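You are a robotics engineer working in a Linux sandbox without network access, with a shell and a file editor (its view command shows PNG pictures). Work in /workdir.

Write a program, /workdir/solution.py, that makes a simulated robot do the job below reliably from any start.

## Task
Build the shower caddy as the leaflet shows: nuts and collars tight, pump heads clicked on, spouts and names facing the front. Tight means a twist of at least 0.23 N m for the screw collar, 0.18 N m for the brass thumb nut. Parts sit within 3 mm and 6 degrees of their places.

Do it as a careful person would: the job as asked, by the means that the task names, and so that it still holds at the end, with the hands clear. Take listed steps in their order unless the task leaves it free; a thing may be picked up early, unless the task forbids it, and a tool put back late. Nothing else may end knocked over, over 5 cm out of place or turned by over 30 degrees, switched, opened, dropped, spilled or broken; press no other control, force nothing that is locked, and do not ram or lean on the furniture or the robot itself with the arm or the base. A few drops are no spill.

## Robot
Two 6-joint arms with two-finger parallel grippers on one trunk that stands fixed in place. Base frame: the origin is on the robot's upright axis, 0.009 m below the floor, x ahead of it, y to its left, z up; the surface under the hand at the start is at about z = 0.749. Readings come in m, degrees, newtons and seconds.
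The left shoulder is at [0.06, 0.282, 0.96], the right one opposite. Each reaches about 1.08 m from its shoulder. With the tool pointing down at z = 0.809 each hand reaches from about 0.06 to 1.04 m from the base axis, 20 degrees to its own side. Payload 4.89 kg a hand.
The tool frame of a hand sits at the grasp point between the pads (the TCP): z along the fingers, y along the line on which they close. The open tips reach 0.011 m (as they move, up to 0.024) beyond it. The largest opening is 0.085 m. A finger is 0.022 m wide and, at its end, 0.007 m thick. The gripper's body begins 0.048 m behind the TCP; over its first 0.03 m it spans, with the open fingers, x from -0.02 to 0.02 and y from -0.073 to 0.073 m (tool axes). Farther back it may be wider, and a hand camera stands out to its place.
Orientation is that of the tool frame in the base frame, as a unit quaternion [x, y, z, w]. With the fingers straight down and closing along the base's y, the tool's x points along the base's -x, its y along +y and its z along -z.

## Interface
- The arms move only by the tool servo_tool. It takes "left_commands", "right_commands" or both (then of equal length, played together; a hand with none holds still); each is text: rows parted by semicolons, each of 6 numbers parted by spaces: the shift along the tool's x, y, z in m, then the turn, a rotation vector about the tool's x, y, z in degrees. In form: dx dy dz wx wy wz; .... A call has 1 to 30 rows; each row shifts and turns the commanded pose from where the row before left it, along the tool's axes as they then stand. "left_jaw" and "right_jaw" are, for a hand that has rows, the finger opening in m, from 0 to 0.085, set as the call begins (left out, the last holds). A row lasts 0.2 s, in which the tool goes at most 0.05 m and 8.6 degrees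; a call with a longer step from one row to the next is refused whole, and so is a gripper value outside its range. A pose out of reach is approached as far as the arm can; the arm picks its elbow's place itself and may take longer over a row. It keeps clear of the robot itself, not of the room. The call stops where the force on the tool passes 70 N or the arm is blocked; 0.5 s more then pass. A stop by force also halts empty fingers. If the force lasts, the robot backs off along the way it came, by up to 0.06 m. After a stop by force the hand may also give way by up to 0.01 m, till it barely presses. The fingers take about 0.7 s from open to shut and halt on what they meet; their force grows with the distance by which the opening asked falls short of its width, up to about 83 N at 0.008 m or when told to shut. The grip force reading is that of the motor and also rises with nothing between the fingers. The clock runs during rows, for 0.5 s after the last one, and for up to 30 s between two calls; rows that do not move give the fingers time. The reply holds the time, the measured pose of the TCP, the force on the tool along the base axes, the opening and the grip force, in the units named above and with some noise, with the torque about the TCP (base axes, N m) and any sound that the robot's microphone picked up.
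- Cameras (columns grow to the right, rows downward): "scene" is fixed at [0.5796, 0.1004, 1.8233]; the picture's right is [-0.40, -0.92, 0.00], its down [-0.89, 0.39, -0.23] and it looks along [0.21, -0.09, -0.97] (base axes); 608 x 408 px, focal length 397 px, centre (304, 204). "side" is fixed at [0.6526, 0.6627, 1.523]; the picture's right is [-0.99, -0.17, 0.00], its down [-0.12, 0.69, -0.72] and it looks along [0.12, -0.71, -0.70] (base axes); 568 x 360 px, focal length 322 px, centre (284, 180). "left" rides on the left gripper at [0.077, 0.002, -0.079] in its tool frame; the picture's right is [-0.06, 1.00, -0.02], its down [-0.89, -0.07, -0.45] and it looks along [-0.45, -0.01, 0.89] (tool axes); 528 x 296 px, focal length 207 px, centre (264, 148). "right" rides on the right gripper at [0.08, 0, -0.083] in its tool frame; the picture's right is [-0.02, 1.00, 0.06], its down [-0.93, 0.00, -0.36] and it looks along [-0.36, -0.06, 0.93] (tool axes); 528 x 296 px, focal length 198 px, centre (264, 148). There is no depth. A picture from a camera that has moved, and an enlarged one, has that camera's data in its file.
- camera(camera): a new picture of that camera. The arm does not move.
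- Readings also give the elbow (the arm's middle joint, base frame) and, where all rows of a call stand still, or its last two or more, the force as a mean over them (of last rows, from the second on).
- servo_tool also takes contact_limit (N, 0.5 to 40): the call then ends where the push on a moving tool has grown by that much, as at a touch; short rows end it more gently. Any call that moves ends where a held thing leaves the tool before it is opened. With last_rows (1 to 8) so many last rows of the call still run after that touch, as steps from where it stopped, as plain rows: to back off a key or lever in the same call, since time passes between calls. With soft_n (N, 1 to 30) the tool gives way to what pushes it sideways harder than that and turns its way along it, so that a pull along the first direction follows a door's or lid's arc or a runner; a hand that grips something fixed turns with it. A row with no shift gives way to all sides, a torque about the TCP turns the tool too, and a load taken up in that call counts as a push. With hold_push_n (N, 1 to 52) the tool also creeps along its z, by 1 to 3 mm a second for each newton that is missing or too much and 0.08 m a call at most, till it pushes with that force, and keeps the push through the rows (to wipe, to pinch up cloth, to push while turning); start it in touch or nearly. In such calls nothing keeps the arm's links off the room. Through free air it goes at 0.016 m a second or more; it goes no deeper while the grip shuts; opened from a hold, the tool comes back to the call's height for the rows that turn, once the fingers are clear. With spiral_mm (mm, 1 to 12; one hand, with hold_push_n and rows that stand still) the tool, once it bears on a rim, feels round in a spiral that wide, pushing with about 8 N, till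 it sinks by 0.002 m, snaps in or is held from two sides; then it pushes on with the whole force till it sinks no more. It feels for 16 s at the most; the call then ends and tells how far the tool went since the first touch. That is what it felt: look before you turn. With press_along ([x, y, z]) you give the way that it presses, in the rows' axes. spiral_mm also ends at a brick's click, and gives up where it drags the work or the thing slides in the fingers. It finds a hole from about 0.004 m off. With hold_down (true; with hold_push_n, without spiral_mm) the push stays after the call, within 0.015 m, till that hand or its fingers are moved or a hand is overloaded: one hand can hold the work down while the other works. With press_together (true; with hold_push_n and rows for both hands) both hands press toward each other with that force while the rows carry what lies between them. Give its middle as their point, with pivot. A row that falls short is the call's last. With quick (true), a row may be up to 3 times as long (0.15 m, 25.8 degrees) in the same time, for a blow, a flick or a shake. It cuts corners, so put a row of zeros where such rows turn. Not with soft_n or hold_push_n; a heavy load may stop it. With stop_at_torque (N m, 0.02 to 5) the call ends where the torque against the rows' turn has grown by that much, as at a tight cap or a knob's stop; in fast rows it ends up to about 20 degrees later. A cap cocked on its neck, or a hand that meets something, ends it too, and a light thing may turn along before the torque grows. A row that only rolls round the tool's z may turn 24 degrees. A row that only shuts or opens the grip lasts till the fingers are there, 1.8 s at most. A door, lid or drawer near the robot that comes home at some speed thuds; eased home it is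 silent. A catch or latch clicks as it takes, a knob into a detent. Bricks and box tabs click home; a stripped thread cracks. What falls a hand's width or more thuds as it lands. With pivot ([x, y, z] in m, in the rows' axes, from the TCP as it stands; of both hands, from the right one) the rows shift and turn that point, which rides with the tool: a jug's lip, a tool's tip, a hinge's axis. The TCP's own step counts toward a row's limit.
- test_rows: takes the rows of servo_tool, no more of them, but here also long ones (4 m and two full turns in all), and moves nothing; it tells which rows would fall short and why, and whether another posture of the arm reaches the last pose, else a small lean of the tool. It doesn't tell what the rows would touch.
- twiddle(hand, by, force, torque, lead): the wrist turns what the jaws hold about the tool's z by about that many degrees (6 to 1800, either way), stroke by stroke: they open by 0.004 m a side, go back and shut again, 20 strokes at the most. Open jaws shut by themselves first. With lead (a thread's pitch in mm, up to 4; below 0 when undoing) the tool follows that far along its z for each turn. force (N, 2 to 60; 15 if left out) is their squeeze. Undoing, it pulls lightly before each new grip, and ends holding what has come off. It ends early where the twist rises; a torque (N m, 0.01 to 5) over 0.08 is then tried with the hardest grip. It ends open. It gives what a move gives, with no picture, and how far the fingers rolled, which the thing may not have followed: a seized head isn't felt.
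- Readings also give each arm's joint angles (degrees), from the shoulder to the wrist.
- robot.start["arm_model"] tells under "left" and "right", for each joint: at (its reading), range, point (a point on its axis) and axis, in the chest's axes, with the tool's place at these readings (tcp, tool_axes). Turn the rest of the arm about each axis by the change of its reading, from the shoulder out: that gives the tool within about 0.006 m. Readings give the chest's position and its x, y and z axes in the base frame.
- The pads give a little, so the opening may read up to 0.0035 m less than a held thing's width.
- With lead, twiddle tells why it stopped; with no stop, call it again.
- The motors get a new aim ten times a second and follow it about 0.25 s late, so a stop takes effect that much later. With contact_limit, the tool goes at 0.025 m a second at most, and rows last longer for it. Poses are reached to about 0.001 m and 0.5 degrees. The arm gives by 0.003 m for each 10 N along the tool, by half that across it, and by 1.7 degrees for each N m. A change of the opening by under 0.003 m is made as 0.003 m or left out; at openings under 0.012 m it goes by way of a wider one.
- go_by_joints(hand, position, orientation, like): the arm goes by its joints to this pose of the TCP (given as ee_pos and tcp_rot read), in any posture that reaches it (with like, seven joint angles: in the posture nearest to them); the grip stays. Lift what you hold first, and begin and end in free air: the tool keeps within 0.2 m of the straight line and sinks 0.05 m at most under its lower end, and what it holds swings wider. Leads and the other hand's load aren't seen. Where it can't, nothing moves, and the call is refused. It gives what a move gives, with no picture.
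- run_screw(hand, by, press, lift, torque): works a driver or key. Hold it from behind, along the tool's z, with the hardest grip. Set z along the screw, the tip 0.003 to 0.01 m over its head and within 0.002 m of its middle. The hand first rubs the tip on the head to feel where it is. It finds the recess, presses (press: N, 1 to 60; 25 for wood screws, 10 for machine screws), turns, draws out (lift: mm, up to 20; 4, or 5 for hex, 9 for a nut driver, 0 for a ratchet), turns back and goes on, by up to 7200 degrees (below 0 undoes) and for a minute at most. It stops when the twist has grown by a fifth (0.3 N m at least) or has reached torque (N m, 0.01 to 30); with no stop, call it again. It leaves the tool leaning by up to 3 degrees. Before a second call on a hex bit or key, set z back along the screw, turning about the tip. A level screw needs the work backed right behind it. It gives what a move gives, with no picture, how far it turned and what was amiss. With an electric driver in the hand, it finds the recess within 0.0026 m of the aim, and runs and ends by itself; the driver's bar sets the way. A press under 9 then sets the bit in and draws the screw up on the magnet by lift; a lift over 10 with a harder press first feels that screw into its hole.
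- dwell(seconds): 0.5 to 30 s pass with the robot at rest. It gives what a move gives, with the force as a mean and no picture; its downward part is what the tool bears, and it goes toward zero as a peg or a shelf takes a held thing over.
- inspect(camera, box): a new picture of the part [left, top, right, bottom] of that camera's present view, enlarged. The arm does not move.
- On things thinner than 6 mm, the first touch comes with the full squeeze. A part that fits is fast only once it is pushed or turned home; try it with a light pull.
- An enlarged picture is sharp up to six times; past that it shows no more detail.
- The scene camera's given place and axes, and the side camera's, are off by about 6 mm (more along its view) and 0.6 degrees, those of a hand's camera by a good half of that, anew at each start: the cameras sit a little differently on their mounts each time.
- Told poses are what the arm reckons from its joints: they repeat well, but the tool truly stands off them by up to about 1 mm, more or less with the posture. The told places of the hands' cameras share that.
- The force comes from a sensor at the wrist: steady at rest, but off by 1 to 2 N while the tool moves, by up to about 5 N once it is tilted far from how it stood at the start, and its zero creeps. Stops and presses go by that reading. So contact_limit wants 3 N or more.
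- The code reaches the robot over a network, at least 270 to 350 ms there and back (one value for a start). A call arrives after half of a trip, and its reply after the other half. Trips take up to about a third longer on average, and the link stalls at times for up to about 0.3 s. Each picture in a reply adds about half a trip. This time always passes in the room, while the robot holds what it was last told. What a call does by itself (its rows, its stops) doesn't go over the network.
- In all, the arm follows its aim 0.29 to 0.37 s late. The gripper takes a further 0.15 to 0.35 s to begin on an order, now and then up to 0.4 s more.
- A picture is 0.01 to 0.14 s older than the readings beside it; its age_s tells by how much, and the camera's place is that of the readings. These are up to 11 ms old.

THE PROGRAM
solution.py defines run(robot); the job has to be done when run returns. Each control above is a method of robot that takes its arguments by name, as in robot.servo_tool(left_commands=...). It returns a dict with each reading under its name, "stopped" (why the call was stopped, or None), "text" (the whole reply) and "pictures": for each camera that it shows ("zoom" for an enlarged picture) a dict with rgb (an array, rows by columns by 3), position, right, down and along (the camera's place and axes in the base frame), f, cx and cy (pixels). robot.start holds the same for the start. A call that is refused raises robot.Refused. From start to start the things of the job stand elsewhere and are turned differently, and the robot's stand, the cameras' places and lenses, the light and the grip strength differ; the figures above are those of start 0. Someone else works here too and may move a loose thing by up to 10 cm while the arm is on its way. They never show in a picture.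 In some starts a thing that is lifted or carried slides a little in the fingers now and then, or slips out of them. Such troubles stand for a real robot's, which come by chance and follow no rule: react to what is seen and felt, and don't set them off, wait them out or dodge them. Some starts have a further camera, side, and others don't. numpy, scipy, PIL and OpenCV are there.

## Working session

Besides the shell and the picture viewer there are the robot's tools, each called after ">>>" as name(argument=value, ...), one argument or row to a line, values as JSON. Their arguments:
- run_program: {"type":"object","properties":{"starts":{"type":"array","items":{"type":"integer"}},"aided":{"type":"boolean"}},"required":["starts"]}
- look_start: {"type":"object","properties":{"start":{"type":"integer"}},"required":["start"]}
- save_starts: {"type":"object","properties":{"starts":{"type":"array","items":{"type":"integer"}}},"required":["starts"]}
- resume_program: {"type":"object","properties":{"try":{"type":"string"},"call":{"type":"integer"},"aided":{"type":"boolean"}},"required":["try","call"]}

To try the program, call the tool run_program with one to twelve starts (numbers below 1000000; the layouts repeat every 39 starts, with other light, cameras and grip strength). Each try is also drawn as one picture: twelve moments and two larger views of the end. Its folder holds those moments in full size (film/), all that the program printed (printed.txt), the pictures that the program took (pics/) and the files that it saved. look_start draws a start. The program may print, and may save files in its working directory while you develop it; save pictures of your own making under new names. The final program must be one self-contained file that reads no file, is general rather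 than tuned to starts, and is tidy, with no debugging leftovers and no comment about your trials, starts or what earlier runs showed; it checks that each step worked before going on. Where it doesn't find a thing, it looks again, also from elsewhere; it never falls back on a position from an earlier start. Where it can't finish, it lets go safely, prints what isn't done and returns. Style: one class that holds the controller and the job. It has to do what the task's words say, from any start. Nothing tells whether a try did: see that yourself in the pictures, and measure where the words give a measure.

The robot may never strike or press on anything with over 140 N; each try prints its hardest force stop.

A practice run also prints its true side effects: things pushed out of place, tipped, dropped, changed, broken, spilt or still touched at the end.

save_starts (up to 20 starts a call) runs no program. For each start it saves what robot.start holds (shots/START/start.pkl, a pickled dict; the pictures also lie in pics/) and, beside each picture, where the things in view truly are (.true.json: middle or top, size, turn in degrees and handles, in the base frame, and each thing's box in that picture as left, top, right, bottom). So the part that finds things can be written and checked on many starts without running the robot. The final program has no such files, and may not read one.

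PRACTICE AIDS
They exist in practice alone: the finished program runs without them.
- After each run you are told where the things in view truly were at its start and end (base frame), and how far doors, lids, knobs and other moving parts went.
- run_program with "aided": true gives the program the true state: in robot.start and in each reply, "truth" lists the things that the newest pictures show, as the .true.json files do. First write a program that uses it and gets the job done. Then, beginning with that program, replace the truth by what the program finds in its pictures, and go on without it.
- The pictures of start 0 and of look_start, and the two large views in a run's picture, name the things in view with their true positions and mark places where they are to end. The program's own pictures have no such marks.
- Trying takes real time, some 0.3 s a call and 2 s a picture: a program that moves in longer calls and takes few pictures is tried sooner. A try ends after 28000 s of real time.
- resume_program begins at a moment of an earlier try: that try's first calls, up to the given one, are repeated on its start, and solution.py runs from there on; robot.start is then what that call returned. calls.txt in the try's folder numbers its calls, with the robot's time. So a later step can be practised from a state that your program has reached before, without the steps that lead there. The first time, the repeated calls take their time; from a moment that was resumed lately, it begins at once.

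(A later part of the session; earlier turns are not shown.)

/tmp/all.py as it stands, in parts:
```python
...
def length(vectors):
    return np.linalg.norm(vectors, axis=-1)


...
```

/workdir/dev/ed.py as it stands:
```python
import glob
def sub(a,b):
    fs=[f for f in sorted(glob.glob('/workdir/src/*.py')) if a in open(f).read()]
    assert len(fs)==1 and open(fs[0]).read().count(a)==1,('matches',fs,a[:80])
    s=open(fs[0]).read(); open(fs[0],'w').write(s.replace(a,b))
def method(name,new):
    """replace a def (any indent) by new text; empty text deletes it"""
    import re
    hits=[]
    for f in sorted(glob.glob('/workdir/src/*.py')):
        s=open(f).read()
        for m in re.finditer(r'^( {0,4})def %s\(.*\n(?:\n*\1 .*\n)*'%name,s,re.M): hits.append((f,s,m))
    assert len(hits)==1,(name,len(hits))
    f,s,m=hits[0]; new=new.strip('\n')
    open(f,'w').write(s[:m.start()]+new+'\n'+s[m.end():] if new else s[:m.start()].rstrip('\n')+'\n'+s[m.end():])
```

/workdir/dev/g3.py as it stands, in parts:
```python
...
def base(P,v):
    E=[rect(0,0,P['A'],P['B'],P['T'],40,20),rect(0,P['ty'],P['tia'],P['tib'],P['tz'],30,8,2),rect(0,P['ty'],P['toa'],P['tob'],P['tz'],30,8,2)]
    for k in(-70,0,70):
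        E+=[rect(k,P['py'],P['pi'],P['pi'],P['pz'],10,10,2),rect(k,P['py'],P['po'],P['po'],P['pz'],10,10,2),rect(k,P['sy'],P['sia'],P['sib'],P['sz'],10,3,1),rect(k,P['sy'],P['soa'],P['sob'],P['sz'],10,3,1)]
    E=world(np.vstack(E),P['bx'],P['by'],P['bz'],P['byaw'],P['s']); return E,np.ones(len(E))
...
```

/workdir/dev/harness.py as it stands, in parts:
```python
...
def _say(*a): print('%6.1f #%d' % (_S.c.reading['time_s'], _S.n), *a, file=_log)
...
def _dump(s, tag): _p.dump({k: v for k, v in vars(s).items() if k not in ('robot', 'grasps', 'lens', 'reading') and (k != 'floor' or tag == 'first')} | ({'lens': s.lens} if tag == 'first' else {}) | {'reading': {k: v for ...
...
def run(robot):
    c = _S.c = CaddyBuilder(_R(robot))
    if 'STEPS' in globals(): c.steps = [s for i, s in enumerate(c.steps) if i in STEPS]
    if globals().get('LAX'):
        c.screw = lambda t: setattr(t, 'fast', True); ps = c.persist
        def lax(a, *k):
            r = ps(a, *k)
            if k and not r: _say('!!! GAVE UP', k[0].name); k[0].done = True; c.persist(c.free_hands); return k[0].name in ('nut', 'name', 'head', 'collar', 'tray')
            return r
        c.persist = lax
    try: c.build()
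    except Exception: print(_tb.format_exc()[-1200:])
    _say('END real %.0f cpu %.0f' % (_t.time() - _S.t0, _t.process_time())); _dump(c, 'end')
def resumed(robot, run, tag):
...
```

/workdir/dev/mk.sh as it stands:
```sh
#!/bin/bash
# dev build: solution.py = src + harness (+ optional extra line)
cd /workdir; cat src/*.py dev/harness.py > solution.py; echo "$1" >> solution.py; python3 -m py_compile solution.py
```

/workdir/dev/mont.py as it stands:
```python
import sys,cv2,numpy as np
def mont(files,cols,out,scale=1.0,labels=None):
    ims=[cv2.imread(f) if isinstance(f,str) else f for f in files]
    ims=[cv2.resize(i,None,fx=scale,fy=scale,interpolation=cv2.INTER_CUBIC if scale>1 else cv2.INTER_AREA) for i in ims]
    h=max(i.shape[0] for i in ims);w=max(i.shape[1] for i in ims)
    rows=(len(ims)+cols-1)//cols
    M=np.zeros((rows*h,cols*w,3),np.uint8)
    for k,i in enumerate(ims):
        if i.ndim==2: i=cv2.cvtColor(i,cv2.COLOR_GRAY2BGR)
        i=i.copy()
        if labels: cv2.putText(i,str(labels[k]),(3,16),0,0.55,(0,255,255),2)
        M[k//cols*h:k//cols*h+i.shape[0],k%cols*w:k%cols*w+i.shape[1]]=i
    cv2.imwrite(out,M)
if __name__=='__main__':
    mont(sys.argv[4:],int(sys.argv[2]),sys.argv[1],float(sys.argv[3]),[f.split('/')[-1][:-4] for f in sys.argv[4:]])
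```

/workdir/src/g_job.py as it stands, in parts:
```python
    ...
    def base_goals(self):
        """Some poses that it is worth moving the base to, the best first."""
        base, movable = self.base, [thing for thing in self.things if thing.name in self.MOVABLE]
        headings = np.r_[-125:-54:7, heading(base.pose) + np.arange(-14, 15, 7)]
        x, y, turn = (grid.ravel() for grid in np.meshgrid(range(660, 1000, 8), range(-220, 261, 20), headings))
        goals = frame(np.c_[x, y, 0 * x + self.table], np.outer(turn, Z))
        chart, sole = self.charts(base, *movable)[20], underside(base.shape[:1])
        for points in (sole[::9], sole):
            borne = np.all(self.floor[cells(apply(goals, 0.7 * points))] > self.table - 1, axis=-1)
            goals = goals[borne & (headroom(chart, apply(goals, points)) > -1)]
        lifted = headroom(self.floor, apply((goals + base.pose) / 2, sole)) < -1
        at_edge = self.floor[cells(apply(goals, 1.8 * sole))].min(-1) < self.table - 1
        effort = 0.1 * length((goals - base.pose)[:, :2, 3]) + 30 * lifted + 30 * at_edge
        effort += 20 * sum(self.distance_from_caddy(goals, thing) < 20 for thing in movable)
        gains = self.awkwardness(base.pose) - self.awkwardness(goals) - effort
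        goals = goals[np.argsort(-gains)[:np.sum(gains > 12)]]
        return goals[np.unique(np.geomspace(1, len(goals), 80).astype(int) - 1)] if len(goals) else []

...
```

>>> run_program(
  starts=[15,16,17,19],
)

```text
start 15: the program crashed; ended at 23 s after 32 calls; force stops 0; side effects: none; picture: runs/022_start15/film.png
truly, at the start (base frame, m): caddy base middle [0.878, -0.048, 0.81], turned -103.0 degrees; green caddy bottle middle [0.832, 0.295, 0.806], turned 115.0 degrees; dip tube pump middle [0.859, -0.294, 0.824], turned 126.0 degrees; green name plate middle [0.77, -0.301, 0.766], turned -113.0 degrees; orange caddy bottle middle [0.849, 0.171, 0.806], turned -128.0 degrees; dip tube pump middle [0.883, -0.341, 0.824], turned -177.0 degrees; orange name plate middle [0.709, -0.45, 0.766], turned 68.0 degrees; pink caddy bottle middle [0.896, 0.376, 0.806], turned -107.0 degrees; dip tube pump middle [0.907, -0.389, 0.824], turned 177.0 degrees; pink name plate middle [0.74, -0.376, 0.766], turned 68.0 degrees; lock plate middle [0.73, -0.017, 0.763], turned 100.0 degrees; white drip tray middle [0.646, -0.001, 0.755], turned -86.0 degrees; screw collar middle [0.691, 0.307, 0.754], turned 16.0 degrees; pump head middle [0.682, 0.2, 0.756], turned -83.0 degrees; screw collar middle [0.749, 0.263, 0.754], turned 98.0 degrees; pump head middle [0.766, 0.212, 0.756], turned -111.0 degrees
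truly, at the end (base frame, m): caddy base middle [0.878, -0.048, 0.81], turned -103.0 degrees; green caddy bottle middle [0.832, 0.295, 0.806], turned 115.0 degrees; dip tube pump middle [0.859, -0.294, 0.824], turned 126.0 degrees; green name plate middle [0.77, -0.301, 0.766], turned -113.0 degrees; orange caddy bottle middle [0.849, 0.171, 0.806], turned -128.0 degrees; dip tube pump middle [0.883, -0.341, 0.824], turned -177.0 degrees; orange name plate middle [0.709, -0.45, 0.766], turned 68.0 degrees; pink caddy bottle middle [0.896, 0.376, 0.806], turned -107.0 degrees; dip tube pump middle [0.907, -0.389, 0.824], turned 177.0 degrees; pink name plate middle [0.74, -0.376, 0.766], turned 68.0 degrees; lock plate middle [0.73, -0.017, 0.763], turned 100.0 degrees; white drip tray middle [0.646, -0.001, 0.755], turned -86.0 degrees; screw collar middle [0.691, 0.307, 0.754], turned 16.0 degrees; pump head middle [0.682, 0.2, 0.756], turned -83.0 degrees; screw collar middle [0.749, 0.263, 0.754], turned 98.0 degrees; pump head middle [0.766, 0.212, 0.756], turned -111.0 degrees
, line 1896, in g
    if after: after(s, m, r, *a, **k)
              ~~~~~^^^^^^^^^^^^^^^^^^
  File "solution.py", line 1915, in _fl
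    _say('LOOK s=%.4f z=%.1f' % (s.scale, s.table), 'missing', [(t.name, t.colour) for g in s.missing() for t in g]); _dump(s, 'first' if not _S.k else 'look%04d' % _S.n); _S.k += 1
                                                                                                                      ~~~~~^^^^^^^^^^^^^^^^^^^^^^^^^^^^^^^^^^^^^^^^^^^^^^^
  File "solution.py", line 1901, in _dump
    def _dump(s, tag): _p.dump({k: v for k, v in vars(s).items() if k not in ('robot', 'grasps', 'lens', 'reading') and (k != 'floor' or tag == 'first')} | ({'lens': s.lens} if tag == 'first' else {}) | {'reading': {k: v for k, v in s.reading.items() if k != 'pictures'}}, open('ov/%s.pkl' % tag, 'wb'))
                       ~~~~~~~^^^^^^^^^^^^^^^^^^^^^^^^^^^^^^^^^^^^^^^^^^^^^^^^^^^^^^^^^^^^^^^^^^^^^^^^^^^^^^^^^^^^^^^^^^^^^^^^^^^^^^^^^^^^^^^^^^^^^^^^^^^^^^^^^^^^^^^^^^^^^^^^^^^^^^^^^^^^^^^^^^^^^^^^^^^^^^^^^^^^^^^^^^^^^^^^^^^^^^^^^^^^^^^^^^^^^^^^^^^^^^^^^^^^^^^^^^^^^^^^^^^^^^^^^^^^^^^^^^^^^^^^^^^^^^^^^
AttributeError: Can't get local object 'run.<locals>.<lambda>'

Traceback (most recent call last):
  File "solution.py", line 1955, in run
    _say('END real %.0f cpu %.0f' % (_t.time() - _S.t0, _t.process_time())); _dump(c, 'end')
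                                                                             ~~~~~^^^^^^^^^^
  File "solution.py", line 1901, in _dump
    def _dump(s, tag): _p.dump({k: v for k, v in vars(s).items() if k not in ('robot', 'grasps', 'lens', 'reading') and (k != 'floor' or tag == 'first')} | ({'lens': s.lens} if tag == 'first' else {}) | {'reading': {k: v for k, v in s.reading.items() if k != 'pictures'}}, open('ov/%s.pkl' % tag, 'wb'))
                       ~~~~~~~^^^^^^^^^^^^^^^^^^^^^^^^^^^^^^^^^^^^^^^^^^^^^^^^^^^^^^^^^^^^^^^^^^^^^^^^^^^^^^^^^^^^^^^^^^^^^^^^^^^^^^^^^^^^^^^^^^^^^^^^^^^^^^^^^^^^^^^^^^^^^^^^^^^^^^^^^^^^^^^^^^^^^^^^^^^^^^^^^^^^^^^^^^^^^^^^^^^^^^^^^^^^^^^^^^^^^^^^^^^^^^^^^^^^^^^^^^^^^^^^^^^^^^^^^^^^^^^^^^^^^^^^^^^^^^^^^
AttributeError: Can't get local object 'run.<locals>.<lambda>'

start 16: the program crashed; ended at 25 s after 32 calls; force stops 0; side effects: none; picture: runs/022_start16/film.png
truly, at the start (base frame, m): caddy base middle [0.892, 0.145, 0.805], turned -89.0 degrees; green caddy bottle middle [0.754, 0.608, 0.801], turned 31.0 degrees; dip tube pump middle [0.925, -0.151, 0.821], turned 25.0 degrees; green name plate middle [0.835, -0.103, 0.756], turned -96.0 degrees; orange caddy bottle middle [0.88, 0.529, 0.801], turned 6.0 degrees; dip tube pump middle [0.94, -0.209, 0.821], turned 2.0 degrees; orange name plate middle [0.826, -0.192, 0.756], turned 84.0 degrees; pink caddy bottle middle [0.9, 0.428, 0.801], turned -58.0 degrees; dip tube pump middle [0.955, -0.266, 0.821], turned -146.0 degrees; pink name plate middle [0.816, -0.281, 0.756], turned -96.0 degrees; lock plate middle [0.737, 0.1, 0.75], turned -78.0 degrees; white drip tray middle [0.663, 0.096, 0.744], turned -81.0 degrees; screw collar middle [0.748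, -0.138, 0.743], turned -106.0 degrees; pump head middle [0.781, 0.449, 0.745], turned 23.0 degrees; screw collar middle [0.701, 0.278, 0.743], turned 108.0 degrees; pump head middle [0.749, 0.326, 0.745], turned 119.0 degrees
truly, at the end (base frame, m): caddy base middle [0.892, 0.145, 0.805], turned -89.0 degrees; green caddy bottle middle [0.754, 0.608, 0.801], turned 31.0 degrees; dip tube pump middle [0.925, -0.151, 0.821], turned 25.0 degrees; green name plate middle [0.835, -0.103, 0.756], turned -96.0 degrees; orange caddy bottle middle [0.88, 0.529, 0.801], turned 6.0 degrees; dip tube pump middle [0.94, -0.209, 0.821], turned 2.0 degrees; orange name plate middle [0.826, -0.192, 0.756], turned 84.0 degrees; pink caddy bottle middle [0.9, 0.428, 0.801], turned -58.0 degrees; dip tube pump middle [0.955, -0.266, 0.821], turned -146.0 degrees; pink name plate middle [0.816, -0.281, 0.756], turned -96.0 degrees; lock plate middle [0.737, 0.1, 0.75], turned -78.0 degrees; white drip tray middle [0.663, 0.096, 0.744], turned -81.0 degrees; screw collar middle [0.748, -0.138, 0.743], turned -106.0 degrees; pump head middle [0.781, 0.449, 0.745], turned 23.0 degrees; screw collar middle [0.701, 0.278, 0.743], turned 108.0 degrees; pump head middle [0.749, 0.326, 0.745], turned 119.0 degrees
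, line 1896, in g
    if after: after(s, m, r, *a, **k)
              ~~~~~^^^^^^^^^^^^^^^^^^
  File "solution.py", line 1915, in _fl
    _say('LOOK s=%.4f z=%.1f' % (s.scale, s.table), 'missing', [(t.name, t.colour) for g in s.missing() for t in g]); _dump(s, 'first' if not _S.k else 'look%04d' % _S.n); _S.k += 1
                                                                                                                      ~~~~~^^^^^^^^^^^^^^^^^^^^^^^^^^^^^^^^^^^^^^^^^^^^^^^
  File "solution.py", line 1901, in _dump
    def _dump(s, tag): _p.dump({k: v for k, v in vars(s).items() if k not in ('robot', 'grasps', 'lens', 'reading') and (k != 'floor' or tag == 'first')} | ({'lens': s.lens} if tag == 'first' else {}) | {'reading': {k: v for k, v in s.reading.items() if k != 'pictures'}}, open('ov/%s.pkl' % tag, 'wb'))
                       ~~~~~~~^^^^^^^^^^^^^^^^^^^^^^^^^^^^^^^^^^^^^^^^^^^^^^^^^^^^^^^^^^^^^^^^^^^^^^^^^^^^^^^^^^^^^^^^^^^^^^^^^^^^^^^^^^^^^^^^^^^^^^^^^^^^^^^^^^^^^^^^^^^^^^^^^^^^^^^^^^^^^^^^^^^^^^^^^^^^^^^^^^^^^^^^^^^^^^^^^^^^^^^^^^^^^^^^^^^^^^^^^^^^^^^^^^^^^^^^^^^^^^^^^^^^^^^^^^^^^^^^^^^^^^^^^^^^^^^^^
AttributeError: Can't get local object 'run.<locals>.<lambda>'

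Traceback (most recent call last):
  File "solution.py", line 1955, in run
    _say('END real %.0f cpu %.0f' % (_t.time() - _S.t0, _t.process_time())); _dump(c, 'end')
                                                                             ~~~~~^^^^^^^^^^
  File "solution.py", line 1901, in _dump
    def _dump(s, tag): _p.dump({k: v for k, v in vars(s).items() if k not in ('robot', 'grasps', 'lens', 'reading') and (k != 'floor' or tag == 'first')} | ({'lens': s.lens} if tag == 'first' else {}) | {'reading': {k: v for k, v in s.reading.items() if k != 'pictures'}}, open('ov/%s.pkl' % tag, 'wb'))
                       ~~~~~~~^^^^^^^^^^^^^^^^^^^^^^^^^^^^^^^^^^^^^^^^^^^^^^^^^^^^^^^^^^^^^^^^^^^^^^^^^^^^^^^^^^^^^^^^^^^^^^^^^^^^^^^^^^^^^^^^^^^^^^^^^^^^^^^^^^^^^^^^^^^^^^^^^^^^^^^^^^^^^^^^^^^^^^^^^^^^^^^^^^^^^^^^^^^^^^^^^^^^^^^^^^^^^^^^^^^^^^^^^^^^^^^^^^^^^^^^^^^^^^^^^^^^^^^^^^^^^^^^^^^^^^^^^^^^^^^^^
AttributeError: Can't get local object 'run.<locals>.<lambda>'

start 17: the program crashed; ended at 26 s after 32 calls; force stops 0; side effects: none; picture: runs/022_start17/film.png
truly, at the start (base frame, m): caddy base middle [0.904, 0.088, 0.804], turned -99.0 degrees; green caddy bottle middle [0.835, 0.319, 0.801], turned -68.0 degrees; dip tube pump middle [0.913, -0.215, 0.818], turned 110.0 degrees; green name plate middle [0.822, -0.176, 0.76], turned -80.0 degrees; orange caddy bottle middle [0.976, 0.42, 0.801], turned -116.0 degrees; dip tube pump middle [0.941, -0.261, 0.818], turned -83.0 degrees; orange name plate middle [0.836, -0.255, 0.76], turned 100.0 degrees; pink caddy bottle middle [0.928, 0.332, 0.801], turned 89.0 degrees; dip tube pump middle [0.968, -0.306, 0.818], turned -10.0 degrees; pink name plate middle [0.849, -0.335, 0.76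], turned -80.0 degrees; lock plate middle [0.778, 0.041, 0.757], turned 101.0 degrees; white drip tray middle [0.71, -0.068, 0.75], turned -84.0 degrees; screw collar middle [0.686, 0.142, 0.748], turned -61.0 degrees; pump head middle [0.74, 0.253, 0.75], turned -53.0 degrees; screw collar middle [0.844, 0.429, 0.748], turned -104.0 degrees; pump head middle [0.742, 0.317, 0.75], turned 17.0 degrees
truly, at the end (base frame, m): caddy base middle [0.904, 0.088, 0.804], turned -99.0 degrees; green caddy bottle middle [0.835, 0.319, 0.801], turned -68.0 degrees; dip tube pump middle [0.913, -0.215, 0.818], turned 110.0 degrees; green name plate middle [0.822, -0.176, 0.76], turned -80.0 degrees; orange caddy bottle middle [0.976, 0.42, 0.801], turned -116.0 degrees; dip tube pump middle [0.941, -0.261, 0.818], turned -83.0 degrees; orange name plate middle [0.836, -0.255, 0.76], turned 100.0 degrees; pink caddy bottle middle [0.928, 0.332, 0.801], turned 89.0 degrees; dip tube pump middle [0.968, -0.306, 0.818], turned -10.0 degrees; pink name plate middle [0.849, -0.335, 0.76], turned -80.0 degrees; lock plate middle [0.778, 0.041, 0.757], turned 101.0 degrees; white drip tray middle [0.71, -0.068, 0.75], turned -84.0 degrees; screw collar middle [0.686, 0.142, 0.748], turned -61.0 degrees; pump head middle [0.74, 0.253, 0.75], turned -53.0 degrees; screw collar middle [0.844, 0.429, 0.748], turned -104.0 degrees; pump head middle [0.742, 0.317, 0.75], turned 17.0 degrees
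, line 1896, in g
    if after: after(s, m, r, *a, **k)
              ~~~~~^^^^^^^^^^^^^^^^^^
  File "solution.py", line 1915, in _fl
    _say('LOOK s=%.4f z=%.1f' % (s.scale, s.table), 'missing', [(t.name, t.colour) for g in s.missing() for t in g]); _dump(s, 'first' if not _S.k else 'look%04d' % _S.n); _S.k += 1
                                                                                                                      ~~~~~^^^^^^^^^^^^^^^^^^^^^^^^^^^^^^^^^^^^^^^^^^^^^^^
  File "solution.py", line 1901, in _dump
    def _dump(s, tag): _p.dump({k: v for k, v in vars(s).items() if k not in ('robot', 'grasps', 'lens', 'reading') and (k != 'floor' or tag == 'first')} | ({'lens': s.lens} if tag == 'first' else {}) | {'reading': {k: v for k, v in s.reading.items() if k != 'pictures'}}, open('ov/%s.pkl' % tag, 'wb'))
                       ~~~~~~~^^^^^^^^^^^^^^^^^^^^^^^^^^^^^^^^^^^^^^^^^^^^^^^^^^^^^^^^^^^^^^^^^^^^^^^^^^^^^^^^^^^^^^^^^^^^^^^^^^^^^^^^^^^^^^^^^^^^^^^^^^^^^^^^^^^^^^^^^^^^^^^^^^^^^^^^^^^^^^^^^^^^^^^^^^^^^^^^^^^^^^^^^^^^^^^^^^^^^^^^^^^^^^^^^^^^^^^^^^^^^^^^^^^^^^^^^^^^^^^^^^^^^^^^^^^^^^^^^^^^^^^^^^^^^^^^^
AttributeError: Can't get local object 'run.<locals>.<lambda>'

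Traceback (most recent call last):
  File "solution.py", line 1955, in run
    _say('END real %.0f cpu %.0f' % (_t.time() - _S.t0, _t.process_time())); _dump(c, 'end')
                                                                             ~~~~~^^^^^^^^^^
  File "solution.py", line 1901, in _dump
    def _dump(s, tag): _p.dump({k: v for k, v in vars(s).items() if k not in ('robot', 'grasps', 'lens', 'reading') and (k != 'floor' or tag == 'first')} | ({'lens': s.lens} if tag == 'first' else {}) | {'reading': {k: v for k, v in s.reading.items() if k != 'pictures'}}, open('ov/%s.pkl' % tag, 'wb'))
                       ~~~~~~~^^^^^^^^^^^^^^^^^^^^^^^^^^^^^^^^^^^^^^^^^^^^^^^^^^^^^^^^^^^^^^^^^^^^^^^^^^^^^^^^^^^^^^^^^^^^^^^^^^^^^^^^^^^^^^^^^^^^^^^^^^^^^^^^^^^^^^^^^^^^^^^^^^^^^^^^^^^^^^^^^^^^^^^^^^^^^^^^^^^^^^^^^^^^^^^^^^^^^^^^^^^^^^^^^^^^^^^^^^^^^^^^^^^^^^^^^^^^^^^^^^^^^^^^^^^^^^^^^^^^^^^^^^^^^^^^^
AttributeError: Can't get local object 'run.<locals>.<lambda>'

start 19: the program crashed; ended at 26 s after 32 calls; force stops 0; side effects: none; picture: runs/022_start19/film.png
truly, at the start (base frame, m): caddy base middle [0.872, 0.025, 0.82], turned -89.0 degrees; green caddy bottle middle [0.931, 0.511, 0.816], turned 13.0 degrees; dip tube pump middle [0.862, -0.208, 0.836], turned 78.0 degrees; green name plate middle [0.732, -0.156, 0.771], turned 80.0 degrees; orange caddy bottle middle [0.85, 0.3, 0.816], turned -176.0 degrees; dip tube pump middle [0.845, -0.265, 0.836], turned -30.0 degrees; orange name plate middle [0.718, -0.244, 0.771], turned -100.0 degrees; pink caddy bottle middle [0.841, 0.383, 0.816], turned -165.0 degrees; dip tube pump middle [0.829, -0.322, 0.836], turned -42.0 degrees; pink name plate middle [0.703, -0.332, 0.771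], turned -100.0 degrees; lock plate middle [0.732, 0.065, 0.764], turned -87.0 degrees; white drip tray middle [0.639, -0.015, 0.759], turned 89.0 degrees; screw collar middle [0.653, -0.177, 0.758], turned -112.0 degrees; pump head middle [0.643, 0.251, 0.76], turned -94.0 degrees; screw collar middle [0.679, 0.449, 0.758], turned -77.0 degrees; pump head middle [0.622, 0.336, 0.76], turned -91.0 degrees
truly, at the end (base frame, m): caddy base middle [0.872, 0.025, 0.82], turned -89.0 degrees; green caddy bottle middle [0.931, 0.511, 0.816], turned 13.0 degrees; dip tube pump middle [0.862, -0.208, 0.836], turned 78.0 degrees; green name plate middle [0.732, -0.156, 0.771], turned 80.0 degrees; orange caddy bottle middle [0.85, 0.3, 0.816], turned -176.0 degrees; dip tube pump middle [0.845, -0.265, 0.836], turned -30.0 degrees; orange name plate middle [0.718, -0.244, 0.771], turned -100.0 degrees; pink caddy bottle middle [0.841, 0.383, 0.816], turned -165.0 degrees; dip tube pump middle [0.829, -0.322, 0.836], turned -42.0 degrees; pink name plate middle [0.703, -0.332, 0.771], turned -100.0 degrees; lock plate middle [0.732, 0.065, 0.764], turned -87.0 degrees; white drip tray middle [0.639, -0.015, 0.759], turned 89.0 degrees; screw collar middle [0.653, -0.177, 0.758], turned -112.0 degrees; pump head middle [0.643, 0.251, 0.76], turned -94.0 degrees; screw collar middle [0.679, 0.449, 0.758], turned -77.0 degrees; pump head middle [0.622, 0.336, 0.76], turned -91.0 degrees
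, line 1896, in g
    if after: after(s, m, r, *a, **k)
              ~~~~~^^^^^^^^^^^^^^^^^^
  File "solution.py", line 1915, in _fl
    _say('LOOK s=%.4f z=%.1f' % (s.scale, s.table), 'missing', [(t.name, t.colour) for g in s.missing() for t in g]); _dump(s, 'first' if not _S.k else 'look%04d' % _S.n); _S.k += 1
                                                                                                                      ~~~~~^^^^^^^^^^^^^^^^^^^^^^^^^^^^^^^^^^^^^^^^^^^^^^^
  File "solution.py", line 1901, in _dump
    def _dump(s, tag): _p.dump({k: v for k, v in vars(s).items() if k not in ('robot', 'grasps', 'lens', 'reading') and (k != 'floor' or tag == 'first')} | ({'lens': s.lens} if tag == 'first' else {}) | {'reading': {k: v for k, v in s.reading.items() if k != 'pictures'}}, open('ov/%s.pkl' % tag, 'wb'))
                       ~~~~~~~^^^^^^^^^^^^^^^^^^^^^^^^^^^^^^^^^^^^^^^^^^^^^^^^^^^^^^^^^^^^^^^^^^^^^^^^^^^^^^^^^^^^^^^^^^^^^^^^^^^^^^^^^^^^^^^^^^^^^^^^^^^^^^^^^^^^^^^^^^^^^^^^^^^^^^^^^^^^^^^^^^^^^^^^^^^^^^^^^^^^^^^^^^^^^^^^^^^^^^^^^^^^^^^^^^^^^^^^^^^^^^^^^^^^^^^^^^^^^^^^^^^^^^^^^^^^^^^^^^^^^^^^^^^^^^^^^
AttributeError: Can't get local object 'run.<locals>.<lambda>'

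Traceback (most recent call last):
  File "solution.py", line 1955, in run
    _say('END real %.0f cpu %.0f' % (_t.time() - _S.t0, _t.process_time())); _dump(c, 'end')
                                                                             ~~~~~^^^^^^^^^^
  File "solution.py", line 1901, in _dump
    def _dump(s, tag): _p.dump({k: v for k, v in vars(s).items() if k not in ('robot', 'grasps', 'lens', 'reading') and (k != 'floor' or tag == 'first')} | ({'lens': s.lens} if tag == 'first' else {}) | {'reading': {k: v for k, v in s.reading.items() if k != 'pictures'}}, open('ov/%s.pkl' % tag, 'wb'))
                       ~~~~~~~^^^^^^^^^^^^^^^^^^^^^^^^^^^^^^^^^^^^^^^^^^^^^^^^^^^^^^^^^^^^^^^^^^^^^^^^^^^^^^^^^^^^^^^^^^^^^^^^^^^^^^^^^^^^^^^^^^^^^^^^^^^^^^^^^^^^^^^^^^^^^^^^^^^^^^^^^^^^^^^^^^^^^^^^^^^^^^^^^^^^^^^^^^^^^^^^^^^^^^^^^^^^^^^^^^^^^^^^^^^^^^^^^^^^^^^^^^^^^^^^^^^^^^^^^^^^^^^^^^^^^^^^^^^^^^^^^
AttributeError: Can't get local object 'run.<locals>.<lambda>'
```

```bash
cd /workdir/dev && python3 - <<'E'
from ed import *
s=open('harness.py').read()
s=s.replace("""c.screw = lambda t: setattr(t, 'fast', True); ps = c.persist
        def lax(a, *k):""","""CaddyBuilder.screw = lambda s, t: setattr(t, 'fast', True); ps = c.persist
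        def lax(s, a, *k):""").replace("c.persist = lax","CaddyBuilder.persist = lax")
s=s.replace("""except Exception: print(_tb.format_exc()[-1200:])
    _say('END real %.0f cpu %.0f' % (_t.time() - _S.t0, _t.process_time())); _dump(c, 'end')""","""except Exception: print('\\n'.join(l[:110] for l in _tb.format_exc().split('\\n') if '^^' not in l and '~~' not in l)[-700:]); return
    _say('END real %.0f cpu %.0f' % (_t.time() - _S.t0, _t.process_time())); _dump(c, 'end')""")
open('harness.py','w').write(s)
sub("""        effort = 0.1 * length((goals - base.pose)[:, :2, 3]) + 30 * lifted + 30 * at_edge
""","""        effort = 0.1 * length((goals - base.pose)[:, :2, 3]) + 30 * lifted
""")
sub("""        goals = goals[np.argsort(-gains)[:np.sum(gains > 12)]]
""","""        goals = goals[gains > 12][np.argsort((30 * at_edge - gains)[gains > 12])]
""")
E
python3 sim.py looks/c{21,33}.pkl | cut -c1-200; cd /workdir; dev/mk.sh "DROP=['bottle','plate','nut','pump','collar','head','name']; LAX=1"
```

```text
21 t760 cpu54 (1006,101,92) col:l0(0) hea:l-15(12) HAUL[-20, -35]^0(940,260,92) bas:l0(23) tra:r0(1) hea:l0(0) HAUL[-5, -40]^42(700,180,-90) (700,180,-90) tra:r0(1) bot:l0(0) bot:l0(0) bot:l-10(6) pla
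33 t546 cpu13 (952,-9,-97) col:l0(0) HAUL[-30, -20]^43(716,180,-90) (716,180,-90) tra:l0(3) bot:l-35(24) bot:l0(0) bot:l-10(5) pla:l0(3) nut:l-15(10) ~l0/300 nut:r0(0) ~r0/300 pum:r-30(16) pum:r-15(11
```

>>> run_program(
  starts=[15,16,17,19],
)

```text
start 15: the program ran to its end; ended at 425 s after 284 calls; force stops 0; side effects: none; picture: runs/023_start15/film.png
truly, at the start (base frame, m): caddy base middle [0.878, -0.048, 0.81], turned -103.0 degrees; green caddy bottle middle [0.832, 0.295, 0.806], turned 115.0 degrees; dip tube pump middle [0.859, -0.294, 0.824], turned 126.0 degrees; green name plate middle [0.77, -0.301, 0.766], turned -113.0 degrees; orange caddy bottle middle [0.849, 0.171, 0.806], turned -128.0 degrees; dip tube pump middle [0.883, -0.341, 0.824], turned -177.0 degrees; orange name plate middle [0.709, -0.45, 0.766], turned 68.0 degrees; pink caddy bottle middle [0.896, 0.376, 0.806], turned -107.0 degrees; dip tube pump middle [0.907, -0.389, 0.824], turned 177.0 degrees; pink name plate middle [0.74, -0.376, 0.766], turned 68.0 degrees; lock plate middle [0.73, -0.017, 0.763], turned 100.0 degrees; white drip tray middle [0.646, -0.001, 0.755], turned -86.0 degrees; screw collar middle [0.691, 0.307, 0.754], turned 16.0 degrees; pump head middle [0.682, 0.2, 0.756], turned -83.0 degrees; screw collar middle [0.749, 0.263, 0.754], turned 98.0 degrees; pump head middle [0.766, 0.212, 0.756], turned -111.0 degrees
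truly, at the end (base frame, m): caddy base middle [0.852, -0.04, 0.81], turned -83.0 degrees; green caddy bottle middle [0.871, 0.031, 0.813], turned 97.0 degrees; dip tube pump middle [0.859, -0.294, 0.824], turned 126.0 degrees; green name plate middle [0.77, -0.301, 0.766], turned -113.0 degrees; orange caddy bottle middle [0.88, -0.036, 0.813], turned -83.0 degrees; dip tube pump middle [0.883, -0.341, 0.824], turned -177.0 degrees; orange name plate middle [0.709, -0.45, 0.766], turned 68.0 degrees; pink caddy bottle middle [0.888, -0.104, 0.813], turned -83.0 degrees; dip tube pump middle [0.907, -0.389, 0.824], turned 177.0 degrees; pink name plate middle [0.74, -0.376, 0.766], turned 68.0 degrees; lock plate middle [0.758, -0.045, 0.75], turned 95.0 degrees; white drip tray middle [0.829, -0.043, 0.762], turned -83.0 degrees; screw collar middle [0.691, 0.307, 0.754], turned 16.0 degrees; pump head middle [0.682, 0.2, 0.756], turned -83.0 degrees; screw collar middle [0.749, 0.263, 0.754], turned 98.0 degrees; pump head middle [0.766, 0.212, 0.756], turned -111.0 degrees
Mishap: the bottle has slipped out of the fingers
Mishap: the plate has slipped out of the fingers
Mishap: no hand can get at the plate
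Mishap: no hand can get at the plate
Not done: nut, nut, pump, pump, pump, collar, collar, collar, head, head, head, green name, orange name, pink name

start 16: the program ran to its end; ended at 454 s after 264 calls; force stops 0; side effects: none; picture: runs/023_start16/film.png
truly, at the start (base frame, m): caddy base middle [0.892, 0.145, 0.805], turned -89.0 degrees; green caddy bottle middle [0.754, 0.608, 0.801], turned 31.0 degrees; dip tube pump middle [0.925, -0.151, 0.821], turned 25.0 degrees; green name plate middle [0.835, -0.103, 0.756], turned -96.0 degrees; orange caddy bottle middle [0.88, 0.529, 0.801], turned 6.0 degrees; dip tube pump middle [0.94, -0.209, 0.821], turned 2.0 degrees; orange name plate middle [0.826, -0.192, 0.756], turned 84.0 degrees; pink caddy bottle middle [0.9, 0.428, 0.801], turned -58.0 degrees; dip tube pump middle [0.955, -0.266, 0.821], turned -146.0 degrees; pink name plate middle [0.816, -0.281, 0.756], turned -96.0 degrees; lock plate middle [0.737, 0.1, 0.75], turned -78.0 degrees; white drip tray middle [0.663, 0.096, 0.744], turned -81.0 degrees; screw collar middle [0.748, -0.138, 0.743], turned -106.0 degrees; pump head middle [0.781, 0.449, 0.745], turned 23.0 degrees; screw collar middle [0.701, 0.278, 0.743], turned 108.0 degrees; pump head middle [0.749, 0.326, 0.745], turned 119.0 degrees
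truly, at the end (base frame, m): caddy base middle [0.871, 0.124, 0.805], turned -84.0 degrees; green caddy bottle middle [0.837, 0.506, 0.761], turned 18.0 degrees; dip tube pump middle [0.925, -0.151, 0.821], turned 25.0 degrees; green name plate middle [0.835, -0.103, 0.756], turned -96.0 degrees; orange caddy bottle middle [0.939, 0.551, 0.801], turned 34.0 degrees; dip tube pump middle [0.94, -0.209, 0.821], turned 2.0 degrees; orange name plate middle [0.826, -0.192, 0.756], turned 84.0 degrees; pink caddy bottle middle [0.697, 0.432, 0.801], turned -90.0 degrees; dip tube pump middle [0.955, -0.266, 0.821], turned -146.0 degrees; pink name plate middle [0.816, -0.281, 0.756], turned -96.0 degrees; lock plate middle [0.737, 0.1, 0.75], turned -78.0 degrees; white drip tray middle [0.843, 0.121, 0.752], turned -84.0 degrees; screw collar middle [0.748, -0.138, 0.743], turned -106.0 degrees; pump head middle [0.778, 0.448, 0.745], turned 32.0 degrees; screw collar middle [0.701, 0.278, 0.743], turned 108.0 degrees; pump head middle [0.749, 0.326, 0.745], turned 119.0 degrees
Mishap: the bottle has slipped out of the fingers
Mishap: the head has slipped out of the fingers
Mishap: the bottle does not get to its seat
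Not done: orange bottle, pink bottle, plate, nut, nut, pump, pump, pump, collar, collar, collar, head, head, head, green name, orange name, pink name

start 17: the program ran to its end; ended at 813 s after 473 calls; force stops 0; side effects: none; picture: runs/023_start17/film.png
truly, at the start (base frame, m): caddy base middle [0.904, 0.088, 0.804], turned -99.0 degrees; green caddy bottle middle [0.835, 0.319, 0.801], turned -68.0 degrees; dip tube pump middle [0.913, -0.215, 0.818], turned 110.0 degrees; green name plate middle [0.822, -0.176, 0.76], turned -80.0 degrees; orange caddy bottle middle [0.976, 0.42, 0.801], turned -116.0 degrees; dip tube pump middle [0.941, -0.261, 0.818], turned -83.0 degrees; orange name plate middle [0.836, -0.255, 0.76], turned 100.0 degrees; pink caddy bottle middle [0.928, 0.332, 0.801], turned 89.0 degrees; dip tube pump middle [0.968, -0.306, 0.818], turned -10.0 degrees; pink name plate middle [0.849, -0.335, 0.76], turned -80.0 degrees; lock plate middle [0.778, 0.041, 0.757], turned 101.0 degrees; white drip tray middle [0.71, -0.068, 0.75], turned -84.0 degrees; screw collar middle [0.686, 0.142, 0.748], turned -61.0 degrees; pump head middle [0.74, 0.253, 0.75], turned -53.0 degrees; screw collar middle [0.844, 0.429, 0.748], turned -104.0 degrees; pump head middle [0.742, 0.317, 0.75], turned 17.0 degrees
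truly, at the end (base frame, m): caddy base middle [0.904, 0.088, 0.804], turned -99.0 degrees; green caddy bottle middle [0.941, 0.151, 0.807], turned -99.0 degrees; dip tube pump middle [0.967, -0.032, 0.749], turned 163.0 degrees; green name plate middle [0.822, -0.176, 0.76], turned -80.0 degrees; orange caddy bottle middle [0.93, 0.084, 0.807], turned -99.0 degrees; dip tube pump middle [0.942, 0.15, 0.834], turned -32.0 degrees; orange name plate middle [0.836, -0.255, 0.76], turned 100.0 degrees; pink caddy bottle middle [0.921, 0.017, 0.807], turned 81.0 degrees; dip tube pump middle [0.93, 0.085, 0.834], turned 21.0 degrees; pink name plate middle [0.849, -0.335, 0.76], turned -80.0 degrees; lock plate middle [0.931, 0.084, 0.847], turned 81.0 degrees; white drip tray middle [0.88, 0.092, 0.756], turned -99.0 degrees; screw collar middle [0.686, 0.142, 0.748], turned -61.0 degrees; pump head middle [0.74, 0.253, 0.75], turned -53.0 degrees; screw collar middle [0.844, 0.429, 0.748], turned -104.0 degrees; pump head middle [0.742, 0.317, 0.75], turned 17.0 degrees
Mishap: the bottle has slipped out of the fingers
Mishap: the plate has slipped out of the fingers
Mishap: the nut has slipped out of the fingers
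Mishap: the pump has slipped out of the fingers
Mishap: no hand can get at the pump
Mishap: no pump is to be seen
Mishap: no pump is to be seen
Not done: collar, collar, collar, head, head, head, green name, orange name, pink name

start 19: the program ran to its end; ended at 902 s after 555 calls; force stops 0; side effects: none; picture: runs/023_start19/film.png
truly, at the start (base frame, m): caddy base middle [0.872, 0.025, 0.82], turned -89.0 degrees; green caddy bottle middle [0.931, 0.511, 0.816], turned 13.0 degrees; dip tube pump middle [0.862, -0.208, 0.836], turned 78.0 degrees; green name plate middle [0.732, -0.156, 0.771], turned 80.0 degrees; orange caddy bottle middle [0.85, 0.3, 0.816], turned -176.0 degrees; dip tube pump middle [0.845, -0.265, 0.836], turned -30.0 degrees; orange name plate middle [0.718, -0.244, 0.771], turned -100.0 degrees; pink caddy bottle middle [0.841, 0.383, 0.816], turned -165.0 degrees; dip tube pump middle [0.829, -0.322, 0.836], turned -42.0 degrees; pink name plate middle [0.703, -0.332, 0.771], turned -100.0 degrees; lock plate middle [0.732, 0.065, 0.764], turned -87.0 degrees; white drip tray middle [0.639, -0.015, 0.759], turned 89.0 degrees; screw collar middle [0.653, -0.177, 0.758], turned -112.0 degrees; pump head middle [0.643, 0.251, 0.76], turned -94.0 degrees; screw collar middle [0.679, 0.449, 0.758], turned -77.0 degrees; pump head middle [0.622, 0.336, 0.76], turned -91.0 degrees
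truly, at the end (base frame, m): caddy base middle [0.872, 0.025, 0.82], turned -89.0 degrees; green caddy bottle middle [0.9, 0.101, 0.823], turned 1.0 degrees; dip tube pump middle [0.794, 0.062, 0.769], turned 53.0 degrees; green name plate middle [0.732, -0.156, 0.771], turned 80.0 degrees; orange caddy bottle middle [0.902, 0.025, 0.823], turned -178.0 degrees; dip tube pump middle [0.901, 0.101, 0.853], turned 3.0 degrees; orange name plate middle [0.718, -0.244, 0.771], turned -100.0 degrees; pink caddy bottle middle [0.904, -0.05, 0.823], turned -179.0 degrees; dip tube pump middle [0.903, 0.025, 0.853], turned -31.0 degrees; pink name plate middle [0.703, -0.332, 0.771], turned -100.0 degrees; lock plate middle [0.902, 0.026, 0.867], turned 91.0 degrees; white drip tray middle [0.845, 0.024, 0.767], turned 91.0 degrees; screw collar middle [0.653, -0.177, 0.758], turned -112.0 degrees; pump head middle [0.643, 0.251, 0.76], turned -94.0 degrees; screw collar middle [0.679, 0.449, 0.758], turned -77.0 degrees; pump head middle [0.622, 0.336, 0.76], turned -91.0 degrees
Mishap: stopped in row 1 (left hand): the held thing left the tool; the commanded pose is now the measured one
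Mishap: the bottle has slipped out of the fingers
Mishap: the plate has slipped out of the fingers
Mishap: the plate has slipped out of the fingers
Mishap: the nut has slipped out of the fingers
Mishap: the pump has slipped out of the fingers
Mishap: no pump is to be seen
Mishap: no pump is to be seen
Mishap: no pump is to be seen
Not done: collar, collar, collar, head, head, head, green name, orange name, pink name
```

```bash
cd /workdir/dev && cat lg.sh ov.sh; for s in 15 16 17 19; do echo "--- $s"; grep -E "DROP|EXAM|LOOK|!!!|STOP|BASE|END" ../runs/023_start$s/log.txt | cut -c1-175; done
```

```text
#!/bin/bash
# lg.sh 016_4 from to : log lines of these calls
awk -v a=$2 -v b=$3 '{n=substr($2,2)+0} n>=a && n<=b' /workdir/runs/${1/_/_start}/log.txt | sed 's/^ *[0-9.]* //; s/stopped in row/ST/; s/(\(left\|right\) hand): the \(force on the tool changed\|torque grew\).*//; s/   \. / /; s/  */ /g; s/\[ /[/g' | cut -c1-${4:-170}
#!/bin/bash
# ov.sh cols scale run:n,n,n run:n ...
c=$1; s=$2; shift 2; fs=()
for a in "$@"; do r=${a%%:*}; IFS=, read -ra ns <<< "${a##*:}"; for n in "${ns[@]}"; do fs+=(/workdir/runs/${r/_/_start}/ov/$(printf %04d $n).jpg); done; done
rm -f /workdir/view/a.png; python3 /workdir/dev/mont.py /workdir/view/a.png $c $s "${fs[@]}"
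--- 15
  75.4 #64 LOOK s=0.9689 z=746.6 missing [('rack', 'wood')]
  75.4 #64 LOOK s=0.9689 z=746.6 missing [('rack', 'wood')]
  75.4 #64 BASE [877.9 -48.2 746.6] h-103.0 t0.0 -> ('[852.  -40.  746.6] h-83.0 t0.0', [], [('left', np.int64(-20)), ('right', np.int64(-5))], np.float64(0.0))
 113.8 #76 BASE [852.5 -38.7 747.2] h-82.9 t0.0 -> None
 173.2 #104 DROP bottle [831.5 296.8 763.1] h-64.1 t0.5
 174.9 #105 !!! insert RuntimeError('the bottle has slipped out of the fingers')
 216.4 #141 EXAM bottle [839.8 298.3 746.7] h26.6 t0.1 -> bottle 0.83 [840.7 297.7 747.2] h26.0 t0.3 [141, 139]
 216.4 #141 LOOK s=0.9689 z=746.6 missing [('rack', 'wood')]
 319.5 #202 DROP plate [793.  -35.3 858.1] h-81.9 t0.2
 321.0 #203 !!! insert RuntimeError('the plate has slipped out of the fingers')
 364.0 #241 EXAM plate [758.3 -44.9 746.2] h94.6 t1.3 -> plate 0.95 [757.5 -45.9 748.5] h94.6 t0.4 [241, 239]
 364.0 #241 LOOK s=0.9689 z=746.6 missing [('rack', 'wood')]
 364.0 #241 !!! install RuntimeError('no hand can get at the plate')
 409.8 #279 EXAM plate [758.2 -45.1 746.2] h94.6 t1.1 -> plate 0.95 [757.4 -45.9 748. ] h94.6 t0.4 [279, 277]
 409.8 #279 LOOK s=0.9689 z=746.6 missing [('rack', 'wood')]
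 409.8 #279 !!! install RuntimeError('no hand can get at the plate')
 409.8 #279 !!! GAVE UP plate
 425.1 #284 END real 486 cpu 78
--- 16
  22.6 #32 LOOK s=1.0808 z=733.0 missing []
  22.6 #32 BASE [890.3 145.4 733. ] h-89.4 t0.0 -> ('[868. 120. 733.] h-83.0 t0.0', [], [('left', np.int64(-5)), ('right', np.int64(-25))], np.float64(0.0))
  82.6 #44 BASE [869.1 123.7 734.1] h-83.7 t0.0 -> None
 131.6 #70 DROP bottle [784.  508.3 769.3] h-64.0 t0.2
 133.6 #71 !!! insert RuntimeError('the bottle has slipped out of the fingers')
 178.1 #109 EXAM bottle [774.1 480.3 759.1] h112.5 t90.0 -> bottle 0.77 [774.5 479.7 760.7] h112.3 t89.5 [109, 107]
 188.7 #113 EXAM bottle [937.2 551.7 733.1] h36.0 t0.2 -> bottle 0.89 [938.5 551.1 734.5] h34.4 t0.2 [113, 111]
 188.7 #113 LOOK s=1.0808 z=733.0 missing []
 188.7 #113 STOP [713.1 396.  733. ] h-90.0 t0.0
 208.1 #121 DROP head [730.7 395.2 749.1] h-91.6 t0.5
 209.7 #122 !!! put_down RuntimeError('the head has slipped out of the fingers')
 253.9 #160 EXAM bottle [774.2 480.5 759.2] h112.9 t90.1 -> bottle 0.76 [775.  479.7 760.2] h112.7 t89.6 [160, 158]
 263.6 #164 EXAM bottle [937.2 552.1 733.1] h36.2 t0.3 -> bottle 0.90 [938.3 550.9 735.2] h34.4 t0.2 [164, 162]
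 282.9 #168 EXAM head [720.  394.4 736.7] h-86.6 t18.8 -> head 0.84 [721.2 393.6 737.5] h-86.9 t18.0 [168, 166]
 282.9 #168 LOOK s=1.0808 z=733.0 missing []
 282.9 #168 STOP [686.8 -44.5 733. ] h-120.0 t0.0
 314.6 #181 STOP [696. 432. 733.] h0.0 t0.0
 340.3 #194 STOP [696. 432. 733.] h0.0 t0.0
 360.7 #207 STOP [696. 432. 733.] h0.0 t0.0
 380.9 #220 STOP [696. 432. 733.] h0.0 t0.0
 402.3 #233 STOP [696. 432. 733.] h0.0 t0.0
 423.4 #246 STOP [696. 432. 733.] h0.0 t0.0
 443.9 #259 !!! install RuntimeError('the bottle does not get to its seat')
 443.9 #259 !!! GAVE UP bottle
 454.3 #264 END real 492 cpu 86
--- 17
  23.3 #32 LOOK s=0.9685 z=740.9 missing []
  23.3 #32 BASE [902.8  88.6 740.9] h-98.7 t0.0 -> None
 104.0 #58 DROP bottle [845.2 291.  763. ] h-71.9 t0.6
 105.8 #59 !!! insert RuntimeError('the bottle has slipped out of the fingers')
 150.6 #97 EXAM bottle [857.7 266.5 740.9] h15.2 t0.1 -> bottle 0.85 [858.4 266.3 740.8] h14.8 t0.1 [97, 95]
 150.6 #97 LOOK s=0.9685 z=740.9 missing []
 261.5 #158 DROP plate [796.2  52.1 792.7] h-82.4 t0.4
 263.3 #159 !!! insert RuntimeError('the plate has slipped out of the fingers')
 310.1 #197 EXAM plate [808.6  63.6 747.4] h86.6 t3.1 -> plate 0.96 [809.1  63.7 746.8] h86.6 t2.9 [197, 195]
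 310.1 #197 LOOK s=0.9685 z=740.9 missing []
 377.4 #226 DROP nut [ 750.2 -214.9  757.3] h-119.2 t0.3
 379.2 #227 !!! insert RuntimeError('the nut has slipped out of the fingers')
 424.3 #265 EXAM nut [ 767.9 -178.2  740.8] h2.0 t1.5 -> nut 0.87 [ 767.9 -178.1  741.3] h2.1 t0.6 [265, 263]
 424.3 #265 LOOK s=0.9685 z=740.9 missing []
 525.6 #312 DROP pump [ 930.4 -121.7  865. ] h-92.1 t0.3
 527.5 #313 !!! insert RuntimeError('the pump has slipped out of the fingers')
 592.7 #351 EXAM pump [942.8 -94.7 745.4] h159.0 t85.9 -> pump 0.82 [944.6 -95.6 742. ] h159.9 t83.9 [351, 349]
 592.7 #351 LOOK s=0.9685 z=740.9 missing []
 661.9 #387 !!! install RuntimeError('no hand can get at the pump')
 722.9 #425 EXAM pump [1051.4  293.   748.6] h-0.1 t10.6 -> None [425, 423]
 722.9 #425 LOOK s=0.9685 z=740.9 missing [('pump', 'light')]
 722.9 #425 !!! install RuntimeError('no pump is to be seen')
 783.0 #463 EXAM pump [1102.6   88.9  761.8] h-174.4 t85.9 -> None [463, 461]
 799.9 #468 EXAM pump [ 875.8 -115.2  820. ] h156.4 t84.6 -> None [468, 466]
 799.9 #468 LOOK s=0.9685 z=740.9 missing [('pump', 'light')]
 799.9 #468 !!! install RuntimeError('no pump is to be seen')
 799.9 #468 !!! GAVE UP pump
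 813.1 #473 END real 879 cpu 176
--- 19
  23.8 #32 LOOK s=1.0714 z=750.3 missing []
  23.8 #32 BASE [873.1  24.4 750.3] h-88.9 t0.0 -> None
  68.6 #39 !!! take RuntimeError('stopped in row 1 (left hand): the held thing left the tool; the commanded pose is now the measured one')
 116.0 #77 EXAM nut [771.5 262.4 750.3] h-3.1 t1.4 -> nut 0.85 [771.4 262.8 750.3] h-3.8 t0.3 [77, 75]
 116.0 #77 LOOK s=1.0714 z=750.3 missing []
 167.8 #103 DROP bottle [922.4 364.9 777.8] h-80.8 t0.3
 169.6 #104 !!! insert RuntimeError('the bottle has slipped out of the fingers')
 214.9 #142 EXAM bottle [920.6 369.7 750.1] h17.4 t0.2 -> bottle 0.81 [920.5 370.  751.9] h16.2 t0.1 [142, 140]
 225.5 #146 EXAM nut [772.1 262.6 750.4] h-2.8 t4.3 -> nut 0.87 [771.4 262.5 750.4] h-3.4 t0.5 [146, 144]
 225.5 #146 LOOK s=1.0714 z=750.3 missing []
 337.8 #206 DROP plate [753.1  56.8 819.2] h115.5 t18.5
 339.6 #207 !!! insert RuntimeError('the plate has slipped out of the fingers')
 384.4 #245 EXAM plate [733.2  42.2 755.7] h108.0 t0.3 -> plate 0.97 [733.5  42.7 756.1] h108.0 t1.3 [245, 243]
 396.9 #249 EXAM nut [772.  262.3 750.3] h-2.7 t3.4 -> nut 0.86 [770.9 262.8 750.8] h-3.3 t0.5 [249, 247]
 396.9 #249 LOOK s=1.0714 z=750.3 missing []
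 436.1 #266 !!! feel RuntimeError('the plate has slipped out of the fingers')
 483.2 #304 EXAM plate [901.5  23.8 864.1] h90.8 t0.3 -> plate 0.90 [902.1  24.9 864.3] h90.9 t2.3 [304, 302]
 495.8 #308 EXAM nut [771.6 262.5 750.4] h-2.3 t2.1 -> nut 0.86 [771.4 262.6 750.1] h-2.6 t0.3 [308, 306]
 495.8 #308 LOOK s=1.0714 z=750.3 missing []
 588.8 #354 DROP nut [ 643.3 -241.9  782.2] h-110.6 t0.3
 590.5 #355 !!! insert RuntimeError('the nut has slipped out of the fingers')
 633.9 #393 EXAM nut [ 649.7 -252.2  751.3] h-1.2 t1.4 -> nut 0.87 [ 648.8 -252.4  751.1] h-1.3 t0.8 [393, 391]
 633.9 #393 LOOK s=1.0714 z=750.3 missing []
 684.5 #419 DROP pump [ 862.1 -208.8  886.4] h-119.5 t0.6
 686.3 #420 !!! insert RuntimeError('the pump has slipped out of the fingers')
 712.4 #452 LOOK s=1.0714 z=750.3 missing [('pump', 'light')]
 803.3 #488 !!! install RuntimeError('no pump is to be seen')
 833.1 #522 LOOK s=1.0714 z=750.3 missing [('pump', 'light')]
 833.1 #522 !!! install RuntimeError('no pump is to be seen')
 879.7 #554 LOOK s=1.0714 z=750.3 missing [('pump', 'light')]
 879.7 #554 !!! install RuntimeError('no pump is to be seen')
 879.7 #554 !!! GAVE UP pump
 901.9 #555 END real 952 cpu 167
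```

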